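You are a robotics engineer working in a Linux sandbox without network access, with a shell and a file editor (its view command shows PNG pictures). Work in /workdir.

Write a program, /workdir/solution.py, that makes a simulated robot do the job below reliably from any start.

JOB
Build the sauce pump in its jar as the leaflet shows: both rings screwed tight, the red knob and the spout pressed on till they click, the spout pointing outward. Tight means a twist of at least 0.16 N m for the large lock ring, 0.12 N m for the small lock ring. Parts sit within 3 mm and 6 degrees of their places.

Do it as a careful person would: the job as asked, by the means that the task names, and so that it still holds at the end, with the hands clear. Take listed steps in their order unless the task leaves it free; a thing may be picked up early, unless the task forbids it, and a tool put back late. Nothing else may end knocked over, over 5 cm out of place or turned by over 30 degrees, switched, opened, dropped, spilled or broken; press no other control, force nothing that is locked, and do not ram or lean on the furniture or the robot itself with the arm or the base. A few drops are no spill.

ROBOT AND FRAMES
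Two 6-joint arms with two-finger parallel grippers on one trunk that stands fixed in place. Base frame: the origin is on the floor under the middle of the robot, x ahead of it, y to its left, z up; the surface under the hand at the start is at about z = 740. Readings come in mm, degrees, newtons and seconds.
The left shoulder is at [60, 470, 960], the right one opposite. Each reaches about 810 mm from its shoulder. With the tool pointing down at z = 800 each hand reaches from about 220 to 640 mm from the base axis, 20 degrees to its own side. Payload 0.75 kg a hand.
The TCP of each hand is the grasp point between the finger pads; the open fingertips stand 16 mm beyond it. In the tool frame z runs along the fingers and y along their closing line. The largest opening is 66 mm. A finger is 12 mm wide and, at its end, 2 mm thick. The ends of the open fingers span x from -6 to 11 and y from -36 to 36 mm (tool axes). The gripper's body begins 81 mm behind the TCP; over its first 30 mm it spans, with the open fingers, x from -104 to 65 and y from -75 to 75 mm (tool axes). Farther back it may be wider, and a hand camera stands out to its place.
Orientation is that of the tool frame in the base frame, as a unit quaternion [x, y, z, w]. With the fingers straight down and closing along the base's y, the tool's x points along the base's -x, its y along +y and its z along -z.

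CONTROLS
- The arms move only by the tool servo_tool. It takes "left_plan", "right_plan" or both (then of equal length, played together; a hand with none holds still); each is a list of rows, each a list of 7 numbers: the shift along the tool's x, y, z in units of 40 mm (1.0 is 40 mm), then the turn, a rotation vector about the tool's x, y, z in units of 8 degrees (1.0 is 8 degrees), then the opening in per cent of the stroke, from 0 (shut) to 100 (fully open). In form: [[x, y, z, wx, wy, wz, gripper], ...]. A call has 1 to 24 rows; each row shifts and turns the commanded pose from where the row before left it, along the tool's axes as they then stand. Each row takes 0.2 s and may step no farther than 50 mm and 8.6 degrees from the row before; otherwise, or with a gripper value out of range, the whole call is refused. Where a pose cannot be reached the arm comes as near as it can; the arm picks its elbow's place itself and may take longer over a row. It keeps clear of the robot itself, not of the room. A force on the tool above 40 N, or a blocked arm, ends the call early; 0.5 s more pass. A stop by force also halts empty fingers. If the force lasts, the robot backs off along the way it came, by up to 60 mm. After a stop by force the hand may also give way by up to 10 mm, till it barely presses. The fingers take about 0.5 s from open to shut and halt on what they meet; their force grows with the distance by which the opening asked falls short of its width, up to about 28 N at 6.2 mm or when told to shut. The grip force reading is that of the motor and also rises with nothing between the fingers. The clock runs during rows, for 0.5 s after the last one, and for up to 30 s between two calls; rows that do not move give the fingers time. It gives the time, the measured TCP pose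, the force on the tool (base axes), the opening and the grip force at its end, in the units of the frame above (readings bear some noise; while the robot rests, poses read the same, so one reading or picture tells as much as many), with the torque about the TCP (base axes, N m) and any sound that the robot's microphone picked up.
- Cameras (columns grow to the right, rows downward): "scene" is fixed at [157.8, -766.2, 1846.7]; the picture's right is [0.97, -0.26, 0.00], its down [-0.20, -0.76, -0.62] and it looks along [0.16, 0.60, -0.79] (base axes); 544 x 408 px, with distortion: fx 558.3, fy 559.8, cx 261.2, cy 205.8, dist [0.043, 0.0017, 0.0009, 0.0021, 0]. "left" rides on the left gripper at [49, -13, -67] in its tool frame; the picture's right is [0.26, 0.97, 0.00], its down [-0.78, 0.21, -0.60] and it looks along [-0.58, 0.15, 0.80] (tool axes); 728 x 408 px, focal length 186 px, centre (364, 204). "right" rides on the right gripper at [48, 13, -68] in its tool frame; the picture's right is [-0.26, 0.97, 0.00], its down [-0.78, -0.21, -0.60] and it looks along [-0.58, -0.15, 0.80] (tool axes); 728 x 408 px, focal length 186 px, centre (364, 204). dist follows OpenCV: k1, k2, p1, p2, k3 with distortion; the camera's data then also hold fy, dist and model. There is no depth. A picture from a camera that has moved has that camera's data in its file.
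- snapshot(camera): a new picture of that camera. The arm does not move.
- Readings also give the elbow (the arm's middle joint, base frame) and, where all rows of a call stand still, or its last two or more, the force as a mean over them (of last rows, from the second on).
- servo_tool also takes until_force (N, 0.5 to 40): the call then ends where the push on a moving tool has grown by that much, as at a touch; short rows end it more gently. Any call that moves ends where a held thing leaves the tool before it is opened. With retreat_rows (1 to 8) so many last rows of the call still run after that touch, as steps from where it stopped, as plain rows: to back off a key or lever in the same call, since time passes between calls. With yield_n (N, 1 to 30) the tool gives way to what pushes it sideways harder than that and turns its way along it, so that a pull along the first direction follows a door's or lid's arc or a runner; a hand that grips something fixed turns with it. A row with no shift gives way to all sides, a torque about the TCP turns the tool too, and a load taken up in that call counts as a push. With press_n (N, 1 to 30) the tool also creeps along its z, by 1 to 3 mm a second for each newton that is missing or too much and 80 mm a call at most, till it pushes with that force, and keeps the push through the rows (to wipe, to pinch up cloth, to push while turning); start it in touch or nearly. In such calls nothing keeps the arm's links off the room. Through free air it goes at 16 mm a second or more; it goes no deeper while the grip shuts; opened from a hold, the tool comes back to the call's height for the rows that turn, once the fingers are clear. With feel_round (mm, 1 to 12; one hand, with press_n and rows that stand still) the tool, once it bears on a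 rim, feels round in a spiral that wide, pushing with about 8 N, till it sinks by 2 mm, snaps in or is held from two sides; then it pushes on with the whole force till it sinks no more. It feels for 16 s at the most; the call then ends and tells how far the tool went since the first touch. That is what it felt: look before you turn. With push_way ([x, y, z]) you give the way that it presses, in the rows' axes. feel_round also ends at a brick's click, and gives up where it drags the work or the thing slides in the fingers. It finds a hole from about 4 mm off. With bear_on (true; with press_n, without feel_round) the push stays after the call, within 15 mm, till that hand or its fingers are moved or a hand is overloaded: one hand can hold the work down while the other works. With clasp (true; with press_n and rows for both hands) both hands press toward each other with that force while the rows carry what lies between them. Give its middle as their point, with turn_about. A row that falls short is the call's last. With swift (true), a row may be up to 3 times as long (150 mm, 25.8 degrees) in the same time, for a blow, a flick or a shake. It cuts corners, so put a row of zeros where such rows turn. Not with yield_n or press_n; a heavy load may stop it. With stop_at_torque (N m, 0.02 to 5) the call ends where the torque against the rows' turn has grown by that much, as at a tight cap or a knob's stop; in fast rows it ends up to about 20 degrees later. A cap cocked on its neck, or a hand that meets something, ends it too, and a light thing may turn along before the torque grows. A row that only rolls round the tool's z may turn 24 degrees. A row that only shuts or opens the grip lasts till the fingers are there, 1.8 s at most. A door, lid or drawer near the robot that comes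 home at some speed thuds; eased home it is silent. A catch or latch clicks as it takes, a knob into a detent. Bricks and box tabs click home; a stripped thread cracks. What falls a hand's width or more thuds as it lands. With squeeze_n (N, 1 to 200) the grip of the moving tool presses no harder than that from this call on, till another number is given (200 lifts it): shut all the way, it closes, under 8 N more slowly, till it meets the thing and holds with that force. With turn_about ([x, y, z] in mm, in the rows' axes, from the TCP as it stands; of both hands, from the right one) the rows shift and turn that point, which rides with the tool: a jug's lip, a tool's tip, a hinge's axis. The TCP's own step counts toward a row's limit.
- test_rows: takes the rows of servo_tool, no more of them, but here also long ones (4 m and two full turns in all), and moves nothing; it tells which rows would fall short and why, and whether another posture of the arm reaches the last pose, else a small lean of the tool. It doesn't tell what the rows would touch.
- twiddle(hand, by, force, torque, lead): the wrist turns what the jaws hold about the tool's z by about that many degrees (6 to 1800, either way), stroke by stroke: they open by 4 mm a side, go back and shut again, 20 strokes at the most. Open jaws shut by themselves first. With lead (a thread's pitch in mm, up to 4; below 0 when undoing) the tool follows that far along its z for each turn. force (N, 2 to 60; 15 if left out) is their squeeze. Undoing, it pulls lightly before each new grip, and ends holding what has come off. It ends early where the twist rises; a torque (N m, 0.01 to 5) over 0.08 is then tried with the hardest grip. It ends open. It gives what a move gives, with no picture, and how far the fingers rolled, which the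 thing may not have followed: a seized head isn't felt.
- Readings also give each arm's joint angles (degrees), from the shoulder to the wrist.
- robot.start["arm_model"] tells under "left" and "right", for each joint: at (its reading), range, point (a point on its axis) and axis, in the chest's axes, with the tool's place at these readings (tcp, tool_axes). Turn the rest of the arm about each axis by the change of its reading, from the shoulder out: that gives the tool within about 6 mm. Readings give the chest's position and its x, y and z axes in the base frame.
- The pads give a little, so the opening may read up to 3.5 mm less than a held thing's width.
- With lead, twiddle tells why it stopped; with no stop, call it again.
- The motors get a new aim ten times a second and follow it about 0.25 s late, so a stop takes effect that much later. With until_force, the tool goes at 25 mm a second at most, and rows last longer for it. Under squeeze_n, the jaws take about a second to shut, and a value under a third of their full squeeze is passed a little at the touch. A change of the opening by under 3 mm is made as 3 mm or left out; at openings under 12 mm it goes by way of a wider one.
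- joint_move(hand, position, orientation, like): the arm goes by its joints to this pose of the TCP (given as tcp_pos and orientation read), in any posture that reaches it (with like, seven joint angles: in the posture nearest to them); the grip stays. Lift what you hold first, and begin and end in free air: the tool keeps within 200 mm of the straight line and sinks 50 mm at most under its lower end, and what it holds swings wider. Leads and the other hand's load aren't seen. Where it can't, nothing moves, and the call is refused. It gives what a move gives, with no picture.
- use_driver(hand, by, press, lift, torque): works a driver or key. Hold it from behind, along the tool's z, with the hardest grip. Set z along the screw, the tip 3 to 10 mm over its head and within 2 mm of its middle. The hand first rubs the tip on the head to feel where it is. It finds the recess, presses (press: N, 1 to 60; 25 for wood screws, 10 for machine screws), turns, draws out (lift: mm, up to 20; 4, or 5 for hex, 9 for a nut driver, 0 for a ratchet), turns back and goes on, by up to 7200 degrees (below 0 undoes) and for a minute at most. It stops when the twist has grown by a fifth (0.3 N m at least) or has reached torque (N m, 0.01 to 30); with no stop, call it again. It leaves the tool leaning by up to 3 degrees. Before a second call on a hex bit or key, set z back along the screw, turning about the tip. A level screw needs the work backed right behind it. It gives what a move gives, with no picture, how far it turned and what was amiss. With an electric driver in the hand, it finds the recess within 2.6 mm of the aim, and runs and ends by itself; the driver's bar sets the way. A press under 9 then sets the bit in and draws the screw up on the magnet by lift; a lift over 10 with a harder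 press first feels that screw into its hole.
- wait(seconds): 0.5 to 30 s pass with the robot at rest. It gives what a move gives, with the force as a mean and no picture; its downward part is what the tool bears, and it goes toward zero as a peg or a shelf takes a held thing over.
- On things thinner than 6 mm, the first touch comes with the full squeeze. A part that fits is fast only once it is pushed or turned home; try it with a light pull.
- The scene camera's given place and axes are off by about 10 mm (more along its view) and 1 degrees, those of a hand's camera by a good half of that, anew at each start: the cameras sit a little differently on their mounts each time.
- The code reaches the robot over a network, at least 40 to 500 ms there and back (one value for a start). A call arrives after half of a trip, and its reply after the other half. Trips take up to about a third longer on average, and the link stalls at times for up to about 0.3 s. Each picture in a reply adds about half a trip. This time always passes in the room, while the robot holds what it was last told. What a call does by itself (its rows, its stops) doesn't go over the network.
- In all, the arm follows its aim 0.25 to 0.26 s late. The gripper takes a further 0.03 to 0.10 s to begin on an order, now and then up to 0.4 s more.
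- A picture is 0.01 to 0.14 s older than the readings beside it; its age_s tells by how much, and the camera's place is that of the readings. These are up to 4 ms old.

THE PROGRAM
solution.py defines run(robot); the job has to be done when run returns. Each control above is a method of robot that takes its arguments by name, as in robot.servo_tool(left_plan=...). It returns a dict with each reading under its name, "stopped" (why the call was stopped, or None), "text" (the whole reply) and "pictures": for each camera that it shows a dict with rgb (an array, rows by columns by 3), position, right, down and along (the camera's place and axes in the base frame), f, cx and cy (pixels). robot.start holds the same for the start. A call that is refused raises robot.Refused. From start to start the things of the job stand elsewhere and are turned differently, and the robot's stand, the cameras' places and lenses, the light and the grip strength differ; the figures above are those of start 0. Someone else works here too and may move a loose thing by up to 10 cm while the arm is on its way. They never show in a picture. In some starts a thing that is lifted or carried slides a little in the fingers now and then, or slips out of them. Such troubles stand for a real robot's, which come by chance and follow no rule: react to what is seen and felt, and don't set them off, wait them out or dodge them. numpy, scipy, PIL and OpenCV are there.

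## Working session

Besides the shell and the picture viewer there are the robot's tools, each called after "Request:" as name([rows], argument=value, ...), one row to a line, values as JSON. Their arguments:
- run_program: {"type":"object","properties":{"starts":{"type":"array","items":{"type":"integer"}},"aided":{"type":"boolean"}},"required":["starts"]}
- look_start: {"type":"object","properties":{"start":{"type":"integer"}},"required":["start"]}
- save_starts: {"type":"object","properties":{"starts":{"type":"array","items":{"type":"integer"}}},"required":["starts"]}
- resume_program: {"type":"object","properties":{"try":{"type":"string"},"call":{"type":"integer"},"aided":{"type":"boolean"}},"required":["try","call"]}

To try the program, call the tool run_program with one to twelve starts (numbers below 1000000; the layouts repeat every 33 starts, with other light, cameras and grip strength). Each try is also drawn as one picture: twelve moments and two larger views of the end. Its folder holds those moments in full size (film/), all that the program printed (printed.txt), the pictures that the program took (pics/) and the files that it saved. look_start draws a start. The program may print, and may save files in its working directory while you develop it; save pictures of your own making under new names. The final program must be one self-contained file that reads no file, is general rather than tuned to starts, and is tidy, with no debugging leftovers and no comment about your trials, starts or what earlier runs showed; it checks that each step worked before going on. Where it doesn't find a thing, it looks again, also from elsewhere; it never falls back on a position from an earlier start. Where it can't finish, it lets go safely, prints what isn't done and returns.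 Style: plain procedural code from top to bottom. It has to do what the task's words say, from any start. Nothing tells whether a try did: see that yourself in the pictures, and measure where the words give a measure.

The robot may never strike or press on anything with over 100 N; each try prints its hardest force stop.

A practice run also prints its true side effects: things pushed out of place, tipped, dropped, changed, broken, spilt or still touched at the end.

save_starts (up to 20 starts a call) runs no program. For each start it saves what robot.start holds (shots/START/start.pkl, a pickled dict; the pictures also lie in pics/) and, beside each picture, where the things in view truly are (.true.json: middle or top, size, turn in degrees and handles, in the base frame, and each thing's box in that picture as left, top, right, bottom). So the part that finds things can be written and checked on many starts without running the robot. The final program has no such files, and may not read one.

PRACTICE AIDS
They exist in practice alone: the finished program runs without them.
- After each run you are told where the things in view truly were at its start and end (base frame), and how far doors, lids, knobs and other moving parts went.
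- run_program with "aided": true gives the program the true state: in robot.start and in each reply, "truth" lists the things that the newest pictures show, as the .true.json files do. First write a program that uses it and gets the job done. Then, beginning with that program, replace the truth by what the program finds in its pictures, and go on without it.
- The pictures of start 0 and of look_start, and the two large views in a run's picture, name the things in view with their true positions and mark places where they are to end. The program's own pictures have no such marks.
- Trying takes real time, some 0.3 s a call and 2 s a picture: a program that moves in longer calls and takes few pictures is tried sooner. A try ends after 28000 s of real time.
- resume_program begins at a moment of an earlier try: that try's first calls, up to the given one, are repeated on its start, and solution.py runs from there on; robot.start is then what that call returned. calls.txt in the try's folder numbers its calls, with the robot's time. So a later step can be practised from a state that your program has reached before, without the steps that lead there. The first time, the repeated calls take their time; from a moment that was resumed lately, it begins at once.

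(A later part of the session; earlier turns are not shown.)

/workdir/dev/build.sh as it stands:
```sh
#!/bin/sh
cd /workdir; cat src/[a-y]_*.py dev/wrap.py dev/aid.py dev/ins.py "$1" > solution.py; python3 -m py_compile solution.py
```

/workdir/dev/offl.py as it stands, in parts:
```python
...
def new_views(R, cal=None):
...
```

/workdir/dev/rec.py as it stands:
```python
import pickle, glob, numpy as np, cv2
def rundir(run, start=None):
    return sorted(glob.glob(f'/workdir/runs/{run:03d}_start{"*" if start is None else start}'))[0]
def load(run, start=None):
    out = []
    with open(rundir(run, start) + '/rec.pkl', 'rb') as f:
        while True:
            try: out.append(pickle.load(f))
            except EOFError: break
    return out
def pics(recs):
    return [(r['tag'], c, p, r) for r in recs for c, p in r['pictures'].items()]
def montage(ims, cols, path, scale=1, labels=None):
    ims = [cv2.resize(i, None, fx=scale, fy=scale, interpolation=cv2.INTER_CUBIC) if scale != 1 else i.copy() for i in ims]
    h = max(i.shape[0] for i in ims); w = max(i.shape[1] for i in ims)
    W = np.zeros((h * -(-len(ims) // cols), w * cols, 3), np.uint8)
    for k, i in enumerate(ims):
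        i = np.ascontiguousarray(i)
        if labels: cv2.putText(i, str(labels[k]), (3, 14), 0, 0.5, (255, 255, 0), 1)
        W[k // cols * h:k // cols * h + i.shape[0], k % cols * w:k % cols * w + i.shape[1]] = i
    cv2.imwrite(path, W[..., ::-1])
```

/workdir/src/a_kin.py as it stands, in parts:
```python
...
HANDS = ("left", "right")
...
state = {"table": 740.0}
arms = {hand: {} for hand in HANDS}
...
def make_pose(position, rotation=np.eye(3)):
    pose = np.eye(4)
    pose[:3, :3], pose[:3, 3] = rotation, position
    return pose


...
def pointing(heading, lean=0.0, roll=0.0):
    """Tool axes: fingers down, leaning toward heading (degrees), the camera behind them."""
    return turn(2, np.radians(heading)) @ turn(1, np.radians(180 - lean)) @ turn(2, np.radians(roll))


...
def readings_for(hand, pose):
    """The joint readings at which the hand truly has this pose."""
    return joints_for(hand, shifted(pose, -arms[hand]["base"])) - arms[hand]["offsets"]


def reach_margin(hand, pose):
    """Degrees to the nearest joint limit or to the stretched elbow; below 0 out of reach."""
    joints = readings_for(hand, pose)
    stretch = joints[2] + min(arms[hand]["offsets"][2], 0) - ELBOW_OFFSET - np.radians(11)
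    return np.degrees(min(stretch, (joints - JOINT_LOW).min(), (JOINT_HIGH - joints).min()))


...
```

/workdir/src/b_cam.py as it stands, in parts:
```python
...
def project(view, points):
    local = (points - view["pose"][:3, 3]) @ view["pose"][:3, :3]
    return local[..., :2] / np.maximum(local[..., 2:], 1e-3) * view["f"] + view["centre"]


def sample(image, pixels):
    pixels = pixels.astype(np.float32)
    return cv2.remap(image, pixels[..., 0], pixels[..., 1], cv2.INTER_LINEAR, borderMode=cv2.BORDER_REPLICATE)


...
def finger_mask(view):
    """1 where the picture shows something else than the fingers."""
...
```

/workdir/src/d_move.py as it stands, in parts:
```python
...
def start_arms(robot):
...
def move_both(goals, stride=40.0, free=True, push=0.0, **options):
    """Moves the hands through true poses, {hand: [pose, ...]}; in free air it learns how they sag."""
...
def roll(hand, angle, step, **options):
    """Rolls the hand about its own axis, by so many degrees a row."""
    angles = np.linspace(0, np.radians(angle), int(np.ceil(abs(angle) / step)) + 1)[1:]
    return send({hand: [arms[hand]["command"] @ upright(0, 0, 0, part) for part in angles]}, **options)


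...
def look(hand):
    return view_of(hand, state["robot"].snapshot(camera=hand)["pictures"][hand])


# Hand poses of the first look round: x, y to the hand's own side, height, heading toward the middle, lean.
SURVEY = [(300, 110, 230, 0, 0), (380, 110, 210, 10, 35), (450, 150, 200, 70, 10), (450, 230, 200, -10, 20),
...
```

View /workdir/tmp/o.png

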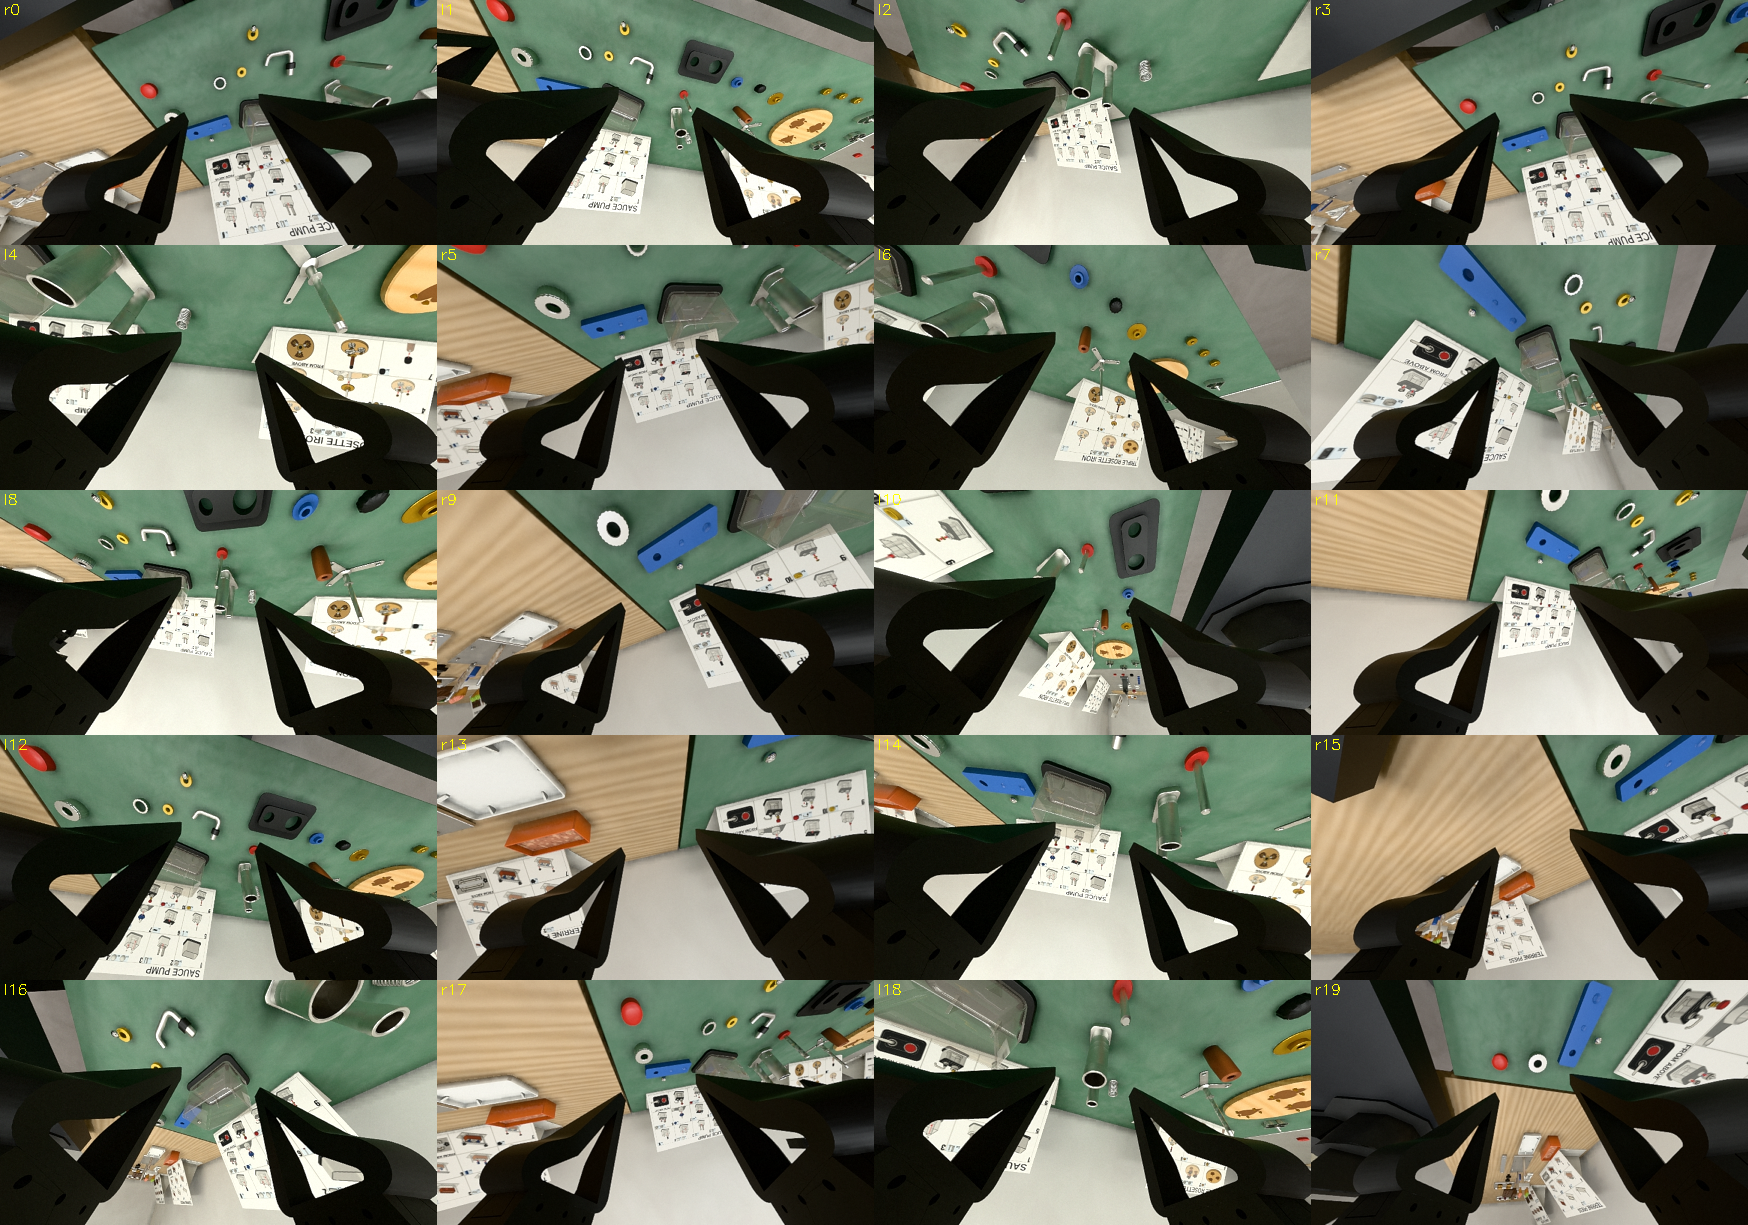

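```bash
cd /workdir; cat > dev/t22.py <<'EOF'
from offl import *
import pickle
ims=[]
for s in (3,26):
    R=load(12,s); V=new_views(R,pickle.load(open(f'/workdir/tmp/cal12_{s}.pkl','rb')))
    X,Y=np.meshgrid(np.arange(760,180,-1.5),np.arange(620,-520,-1.5),indexing='ij')
    for z in (745,):
        P=np.dstack([X,Y,np.full_like(X,z)]); A=[];W=[]
        for v in V:
            u=project(v,P); d=P-v['pose'][:3,3]; dist=np.linalg.norm(d,axis=2)
            ok=(u[...,0]>2)&(u[...,0]<725)&(u[...,1]>2)&(u[...,1]<405)&(sample(finger_mask(v),u)>0)&(-d[...,2]/dist>0.6)
            A.append(np.where(ok[...,None],sample(v['rgb'],u).astype(np.float32),np.nan)); W.append(ok)
        M=np.nan_to_num(np.nanmedian(A,0)); ims.append((255*(M/255)**.7).astype(np.uint8))
        ims.append(cv2.applyColorMap((np.sum(W,0)*25).clip(0,255).astype(np.uint8),cv2.COLORMAP_JET)[...,::-1])
montage(ims,2,'/workdir/tmp/o.png')
EOF
python3 dev/t22.py 2>/dev/null
```

```text
(no output)
```

View /workdir/tmp/o.png

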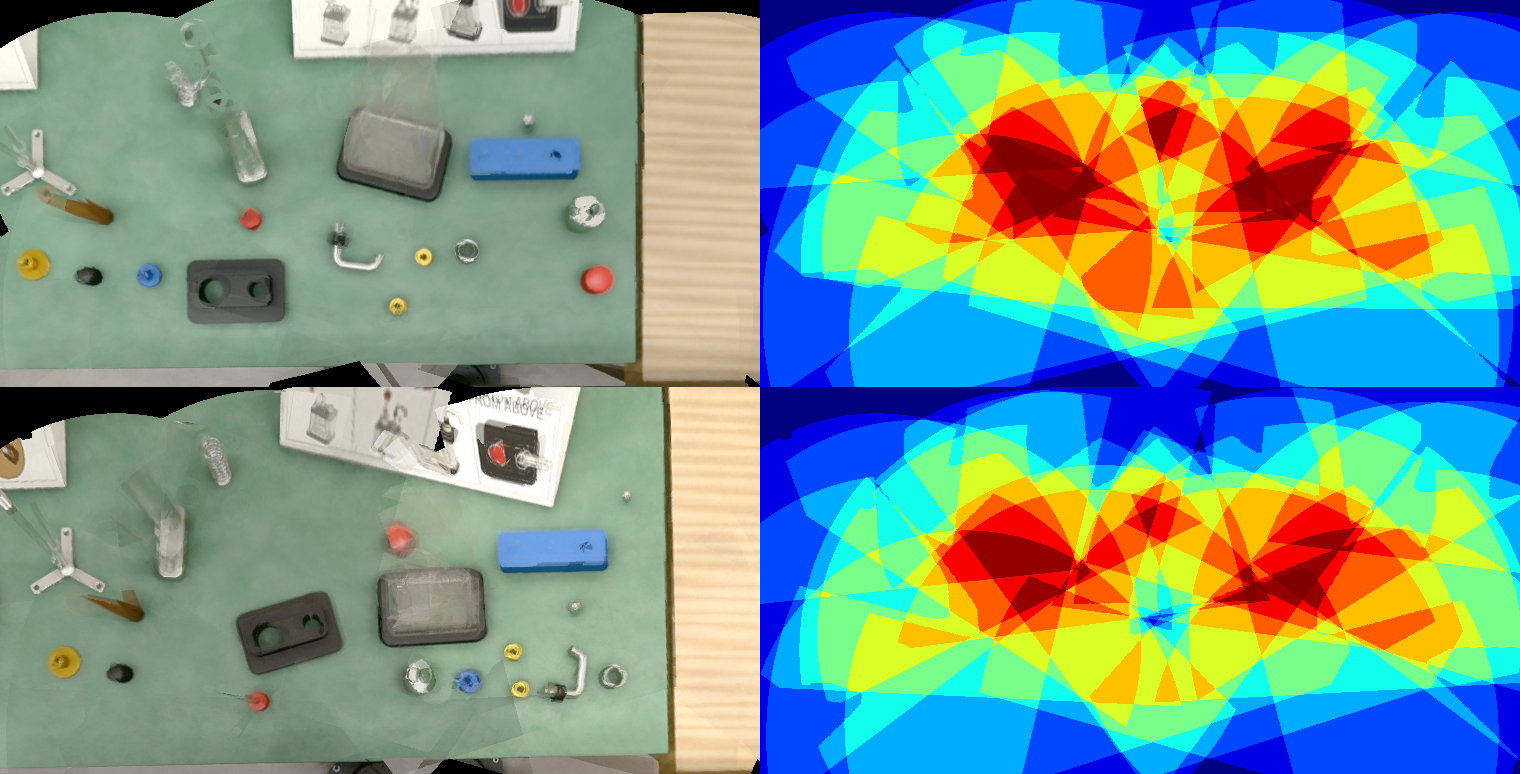

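```bash
cd /workdir; python3 - <<'EOF'
import re
s=open('src/d_move.py').read()
i=s.index('# Hand poses of the first look round')
s=s[:i]+'''# Hand poses of a look round: x, y to the hand's own side, height, heading toward the middle, lean, roll.
FIRST_SURVEY = [(300, 110, 230, 0, 0, 0), (380, 110, 210, 10, 35, 0), (450, 150, 200, 70, 10, 0), (450, 230, 200, -10, 20, 0),
                (440, 330, 230, 50, 30, 0), (490, 440, 200, 10, 25, 0), (330, 430, 210, -20, 10, 0),
                (290, 290, 220, 20, 30, 0), (380, 220, 240, -60, 10, 0)]
SECOND_SURVEY = [(330, 120, 195, 40, 10, 100), (510, 90, 200, 40, 35, 120), (550, 250, 200, 25, 25, 120),
                 (540, 400, 200, 10, 15, 120), (380, 400, 195, 0, 0, 100), (300, 260, 195, 20, 0, 60)]


def survey(stations):
    """Both hands pass the stations on their own sides, half a round apart, and take pictures."""
    views = []
    for k in range(len(stations)):
        goals = {}
        for hand, side, ahead in (("left", 1, len(stations) // 2), ("right", -1, 0)):
            x, y, height, heading, lean, spin = stations[(k + ahead) % len(stations)]
            goals[hand] = [make_pose([x, side * y, state["table"] + height], pointing(-side * heading, lean, side * spin))]
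        move_both(goals)
        views += [look(hand) for hand in HANDS]
    return views
'''
open('src/d_move.py','w').write(s)
EOF
cat > dev/t23.py <<'EOF'
from offl import *
R=load(12,3); V=new_views(R)
for S in (FIRST_SURVEY,SECOND_SURVEY):
  for hand,side in (('left',1),('right',-1)):
    for x,y,h,hd,lean,spin in S:
        P=make_pose([x,side*y,740+h],pointing(-side*hd,lean,side*spin)); C=P@arms[hand]['mount']
        print(hand,(x,y),round(reach_margin(hand,P)),np.degrees(readings_for(hand,P)).round(),C[:3,3].round(),C[:3,2].round(2))
EOF
python3 dev/t23.py; cat dev/e7.py | head -40
```

```text
left (300, 110) 45 [-56.  16.  86.   0.  78. -56.] [ 253.   97. 1039.] [ 0.58  0.15 -0.8 ]
left (380, 110) 35 [-59.  13. 102.  36.  47. -70.] [301. 111. 979.] [ 0.94 -0.01 -0.33]
left (450, 150) 43 [-37.  25.  78.  -6.  68.  34.] [ 418.  201. 1000.] [ 0.39 -0.61 -0.69]
left (450, 230) 44 [-38.  14.  98.  18.  56. -56.] [385. 206. 989.] [ 0.78  0.29 -0.56]
left (440, 330) 33 [-11.  -3. 116. -26.  45.  54.] [ 382.  380. 1006.] [ 0.7  -0.59 -0.41]
left (490, 440) 27 [ -3.   4. 113.  -5.  39.  11.] [417. 440. 983.] [ 0.87  0.   -0.49]
left (330, 430) 41 [-12. -18. 131.   6.  59. -35.] [ 279.  398. 1010.] [ 0.61  0.39 -0.69]
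left (290, 290) 28 [-47. -25. 140.  21.  40. -40.] [215. 304. 996.] [ 0.9  -0.16 -0.41]
left (380, 220) 43 [ -43.   12.   91.   10.   80. -105.] [ 362.  163. 1040.] [ 0.22  0.69 -0.69]
right (300, 110) 45 [56. 16. 86. -0. 78. 56.] [ 253.  -98. 1039.] [ 0.58 -0.15 -0.8 ]
right (380, 110) 35 [ 59.  13. 102. -36.  47.  70.] [ 301. -111.  979.] [ 0.94  0.01 -0.33]
right (450, 150) 43 [ 37.  25.  78.   6.  68. -34.] [ 419. -201. 1000.] [ 0.39  0.61 -0.69]
right (450, 230) 44 [ 38.  14.  98. -18.  56.  56.] [ 385. -206.  989.] [ 0.78 -0.29 -0.56]
right (440, 330) 33 [ 11.  -3. 116.  26.  45. -54.] [ 382. -380. 1006.] [ 0.7   0.59 -0.41]
right (490, 440) 27 [  3.   4. 113.   5.  39. -11.] [ 417. -440.  983.] [ 0.88 -0.   -0.48]
right (330, 430) 41 [ 12. -18. 131.  -6.  59.  35.] [ 279. -399. 1010.] [ 0.61 -0.39 -0.69]
right (290, 290) 28 [ 47. -25. 140. -21.  40.  40.] [ 215. -304.  996.] [ 0.9   0.16 -0.41]
right (380, 220) 43 [ 43.  12.  91. -10.  80. 105.] [ 361. -163. 1040.] [ 0.22 -0.69 -0.69]
left (330, 120) 48 [-53.  13.  97.   3.  60.  85.] [ 349.  168. 1002.] [-0.24 -0.58 -0.78]
left (510, 90) 24 [-40.  27.  82.   0.  36. 120.] [ 518.  145. 1004.] [-0.11 -0.65 -0.75]
left (550, 250) 35 [-24.  22.  86.  -1.  47. 121.] [ 554.  300. 1008.] [-0.06 -0.6  -0.79]
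left (540, 400) 45 [ -8.  18.  91.  -1.  57. 122.] [ 543.  447. 1010.] [-0.04 -0.58 -0.82]
left (380, 400) 53 [-12.  -1. 116.   0.  65.  88.] [ 376.  449. 1004.] [ 0.05 -0.59 -0.8 ]
left (300, 260) 53 [-41.  -2. 118.   0.  65.  39.] [ 279.  304. 1004.] [ 0.25 -0.54 -0.8 ]
right (330, 120) 48 [ 53.  13.  97.  -3.  60. -85.] [ 349. -167. 1002.] [-0.24  0.58 -0.78]
right (510, 90) 24 [  40.   27.   82.   -0.   36. -120.] [ 518. -145. 1004.] [-0.11  0.66 -0.75]
right (550, 250) 35 [  24.   22.   86.    1.   47. -121.] [ 554. -300. 1008.] [-0.06  0.61 -0.79]
right (540, 400) 45 [   8.   18.   91.    1.   57. -122.] [ 543. -447. 1010.] [-0.04  0.58 -0.82]
right (380, 400) 53 [ 12.  -1. 116.  -0.  65. -88.] [ 376. -449. 1004.] [ 0.05  0.59 -0.8 ]
right (300, 260) 53 [ 41.  -2. 118.  -0.  65. -39.] [ 280. -304. 1004.] [ 0.25  0.54 -0.8 ]
def main(robot):
    start_arms(robot)
    rng = np.random.default_rng(1)
    out = []
    PLAY = np.radians([0.12, 0.55, 0.45, 0.15, 0.2, 0.15])
    for trial in range(12):
        variant = trial % 3
        G = {h: make_pose([rng.uniform(330, 420), s * rng.uniform(110, 300), rng.uniform(830, 960)], pointing(rng.uniform(-90, 90))) for h, s in zip(HANDS, (1, -1))}
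        for h in HANDS: arms[h]['lag'] = np.array([-PLAY, PLAY]) + np.radians([0, -.5, .2, 0, 0, 0])
        send({h: commands_along(h, [shifted(G[h], 30 * UP), G[h]], 40) for h in HANDS})
        Q = {h: joints_for(h, G[h]) for h in HANDS}
        E = [[true_pose(h)[:3, 3] - G[h][:3, 3] for h in HANDS]]
        A = np.radians([0.4, 1.3, -1.1, 0.6, 0.6, 0.5])
        for it in range(6):
            cmd = {}
            for h in HANDS:
                a = arms[h]; err = Q[h] - a['joints']
                if variant == 0:
                    a['lag'] = a['lag'] + err * (0.8 if it < 2 else 0.5)
                    c = Q[h] + a['lag'].mean(0)
                    cmd[h] = [forward(h, c + A * (-1) ** i * (1 - i / 8)) for i in range(9)]
                elif variant == 1:
                    err = joints_for(h, make_pose(G[h][:3, 3], true_pose(h)[:3, :3])) - a['joints'] if it else err
                    big = abs(err) > np.radians([.03, .04, .05, .1, .1, .2])
                    a['lag'] = a['lag'] + err * 0.8
                    a['way'] = np.where(big, np.sign(err), a['way'])
                    cmd[h] = [forward(h, Q[h] + a['lag'].mean(0) + a['way'] * PLAY * 0.8)] * 2
                else:
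                    cmd[h] = [shifted(a['command'], G[h][:3, 3] - true_pose(h)[:3, 3])] * 2
            send(cmd)
            E.append([true_pose(h)[:3, 3] - G[h][:3, 3] for h in HANDS])
        for dz in (10, 30):
            send({h: commands_along(h, [shifted(G[h], -dz * UP)], 4) for h in HANDS} if variant < 2 else {h: [shifted(arms[h]['command'], -k * UP * (10 if dz == 10 else 20) / 3) for k in (1, 2, 3)] for h in HANDS})
            E.append([true_pose(h)[:3, 3] - G[h][:3, 3] + dz * UP for h in HANDS])
        E = np.array(E)
        for k in range(2): log(variant, 'lat', np.hypot(E[:, k, 0], E[:, k, 1]).round(1), 'z', E[:, k, 2].round(1))
```

```bash
cd /workdir; cat > dev/e15.py <<'EOF'
def main(robot):
    start_arms(robot)
    TAG[0] = 'first'; survey(FIRST_SURVEY)
    TAG[0] = 'second'; survey(SECOND_SURVEY)
EOF
sh dev/build.sh dev/e15.py; df -h /workdir | tail -1; du -sh runs
```

```text
/dev/vda        252G  2.6G   79G   4% /
947M	runs
```

Request:
run_program(starts=[99,100,101], aided=true)

```text
start 99: the program ran to its end; ended at 66 s after 46 calls; force stops 0; side effects: none; picture: runs/027_start99/film.png
truly, at the start (base frame, mm): pump jar middle [326.0, 63.0, 796.0], turned -179.0 degrees; pump body middle [553.0, 246.0, 806.0], turned -177.0 degrees; large valve ball middle [491.0, -47.0, 749.0], turned -145.0 degrees; small valve ball middle [345.0, -59.0, 747.0], turned 137.0 degrees; pump spring middle [559.0, 462.0, 762.0], turned -37.0 degrees; piston rod middle [482.0, 350.0, 798.0], turned 99.0 degrees; pump lid middle [322.0, 214.0, 751.0], turned -93.0 degrees; guide bush middle [326.0, 357.0, 751.0], turned -18.0 degrees; portion collar middle [317.0, -120.0, 745.0], turned -129.0 degrees; portion collar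 middle [259.0, -238.0, 745.0], turned 151.0 degrees; large lock ring middle [582.0, -180.0, 754.0], turned -37.0 degrees; small lock ring middle [380.0, -142.0, 747.0], turned -59.0 degrees; plunger knob middle [594.0, -111.0, 751.0], turned 93.0 degrees; pump spout middle [529.0, -1.0, 751.0], turned 6.0 degrees; drying block middle [505.0, -170.0, 750.0], turned -90.0 degrees; wooden grip middle [430.0, 460.0, 780.0], turned 90.0 degrees
truly, at the end (base frame, mm): pump jar middle [326.0, 63.0, 796.0], turned -179.0 degrees; pump body middle [553.0, 246.0, 806.0], turned -177.0 degrees; large valve ball middle [491.0, -47.0, 749.0], turned -145.0 degrees; small valve ball middle [345.0, -59.0, 747.0], turned 137.0 degrees; pump spring middle [559.0, 462.0, 762.0], turned -37.0 degrees; piston rod middle [482.0, 350.0, 798.0], turned 99.0 degrees; pump lid middle [322.0, 214.0, 751.0], turned -93.0 degrees; guide bush middle [326.0, 357.0, 751.0], turned -18.0 degrees; portion collar middle [317.0, -120.0, 745.0], turned -129.0 degrees; portion collar middle [259.0, -238.0, 745.0], turned 151.0 degrees; large lock ring middle [582.0, -180.0, 754.0], turned -37.0 degrees; small lock ring middle [380.0, -142.0, 747.0], turned -59.0 degrees; plunger knob middle [594.0, -111.0, 751.0], turned 93.0 degrees; pump spout middle [529.0, -1.0, 751.0], turned 6.0 degrees; drying block middle [505.0, -170.0, 750.0], turned -90.0 degrees; wooden grip middle [430.0, 460.0, 780.0], turned 90.0 degrees

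start 100: the program ran to its end; ended at 48 s after 46 calls; force stops 0; side effects: none; picture: runs/027_start100/film.png
truly, at the start (base frame, mm): pump jar middle [552.0, 120.0, 796.0], turned -8.0 degrees; pump body middle [491.0, 304.0, 806.0], turned 130.0 degrees; large valve ball middle [274.0, 25.0, 749.0], turned -22.0 degrees; small valve ball middle [344.0, 131.0, 747.0], turned 34.0 degrees; pump spring middle [534.0, 497.0, 762.0], turned -32.0 degrees; piston rod middle [467.0, 441.0, 798.0], turned 73.0 degrees; pump lid middle [341.0, 247.0, 751.0], turned -176.0 degrees; guide bush middle [590.0, 319.0, 751.0], turned 125.0 degrees; portion collar middle [569.0, 216.0, 745.0], turned -167.0 degrees; portion collar middle [467.0, -39.0, 745.0], turned -139.0 degrees; large lock ring middle [390.0, -156.0, 754.0], turned 15.0 degrees; small lock ring middle [354.0, 53.0, 747.0], turned -144.0 degrees; plunger knob middle [431.0, -225.0, 751.0], turned -82.0 degrees; pump spout middle [351.0, -60.0, 751.0], turned -103.0 degrees; drying block middle [555.0, -120.0, 750.0], turned -90.0 degrees
truly, at the end (base frame, mm): pump jar middle [552.0, 120.0, 796.0], turned -8.0 degrees; pump body middle [491.0, 304.0, 806.0], turned 130.0 degrees; large valve ball middle [274.0, 25.0, 749.0], turned -22.0 degrees; small valve ball middle [344.0, 131.0, 747.0], turned 34.0 degrees; pump spring middle [534.0, 497.0, 762.0], turned -32.0 degrees; piston rod middle [467.0, 441.0, 798.0], turned 73.0 degrees; pump lid middle [341.0, 247.0, 751.0], turned -176.0 degrees; guide bush middle [590.0, 319.0, 751.0], turned 125.0 degrees; portion collar middle [569.0, 216.0, 745.0], turned -167.0 degrees; portion collar middle [467.0, -39.0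, 745.0], turned -139.0 degrees; large lock ring middle [390.0, -156.0, 754.0], turned 15.0 degrees; small lock ring middle [354.0, 53.0, 747.0], turned -144.0 degrees; plunger knob middle [431.0, -225.0, 751.0], turned -82.0 degrees; pump spout middle [351.0, -60.0, 751.0], turned -103.0 degrees; wooden grip middle [480.0, 510.0, 780.0], turned 90.0 degrees; sauce pump leaflet middle [771.0, 37.0, 873.0], turned -85.0 degrees

start 101: the program ran to its end; ended at 66 s after 46 calls; force stops 0; side effects: none; picture: runs/027_start101/film.png
truly, at the start (base frame, mm): pump jar middle [420.0, -275.0, 796.0], turned 0.0 degrees; pump body middle [630.0, 218.0, 806.0], turned -119.0 degrees; large valve ball middle [310.0, -124.0, 749.0], turned 103.0 degrees; small valve ball middle [382.0, -4.0, 747.0], turned 173.0 degrees; pump spring middle [499.0, 367.0, 762.0], turned -110.0 degrees; piston rod middle [443.0, 363.0, 798.0], turned 122.0 degrees; pump lid middle [487.0, 206.0, 751.0], turned -99.0 degrees; guide bush middle [365.0, 114.0, 751.0], turned 23.0 degrees; portion collar middle [388.0, 170.0, 745.0], turned 94.0 degrees; portion collar middle [481.0, -184.0, 745.0], turned 86.0 degrees; large lock ring middle [555.0, 41.0, 754.0], turned 54.0 degrees; small lock ring middle [617.0, -54.0, 747.0], turned -78.0 degrees; plunger knob middle [434.0, 62.0, 751.0], turned -109.0 degrees; pump spout middle [487.0, -93.0, 751.0], turned -33.0 degrees; drying block middle [605.0, -170.0, 750.0], turned -90.0 degrees
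truly, at the end (base frame, mm): pump jar middle [420.0, -275.0, 796.0], turned 0.0 degrees; pump body middle [630.0, 218.0, 806.0], turned -119.0 degrees; large valve ball middle [310.0, -124.0, 749.0], turned 103.0 degrees; small valve ball middle [382.0, -4.0, 747.0], turned 173.0 degrees; pump spring middle [499.0, 367.0, 762.0], turned -110.0 degrees; piston rod middle [443.0, 363.0, 798.0], turned 122.0 degrees; pump lid middle [487.0, 206.0, 751.0], turned -99.0 degrees; guide bush middle [365.0, 114.0, 751.0], turned 23.0 degrees; portion collar middle [388.0, 170.0, 745.0], turned 94.0 degrees; portion collar middle [481.0, -184.0, 745.0], turned 86.0 degrees; large lock ring middle [555.0, 41.0, 754.0], turned 54.0 degrees; small lock ring middle [617.0, -54.0, 747.0], turned -78.0 degrees; plunger knob middle [434.0, 62.0, 751.0], turned -109.0 degrees; pump spout middle [487.0, -93.0, 751.0], turned -33.0 degrees; wooden grip middle [530.0, 460.0, 780.0], turned 90.0 degrees; end knob middle [440.0, 480.0, 750.0], turned 90.0 degrees
```

```bash
cd /workdir; cat runs/027_*/log.txt; du -sh runs/027*
```

```text
  47.5 #46 real time 69
  64.8 #46 real time 81
  64.5 #46 real time 85
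48M	runs/027_start100
45M	runs/027_start101
46M	runs/027_start99
```

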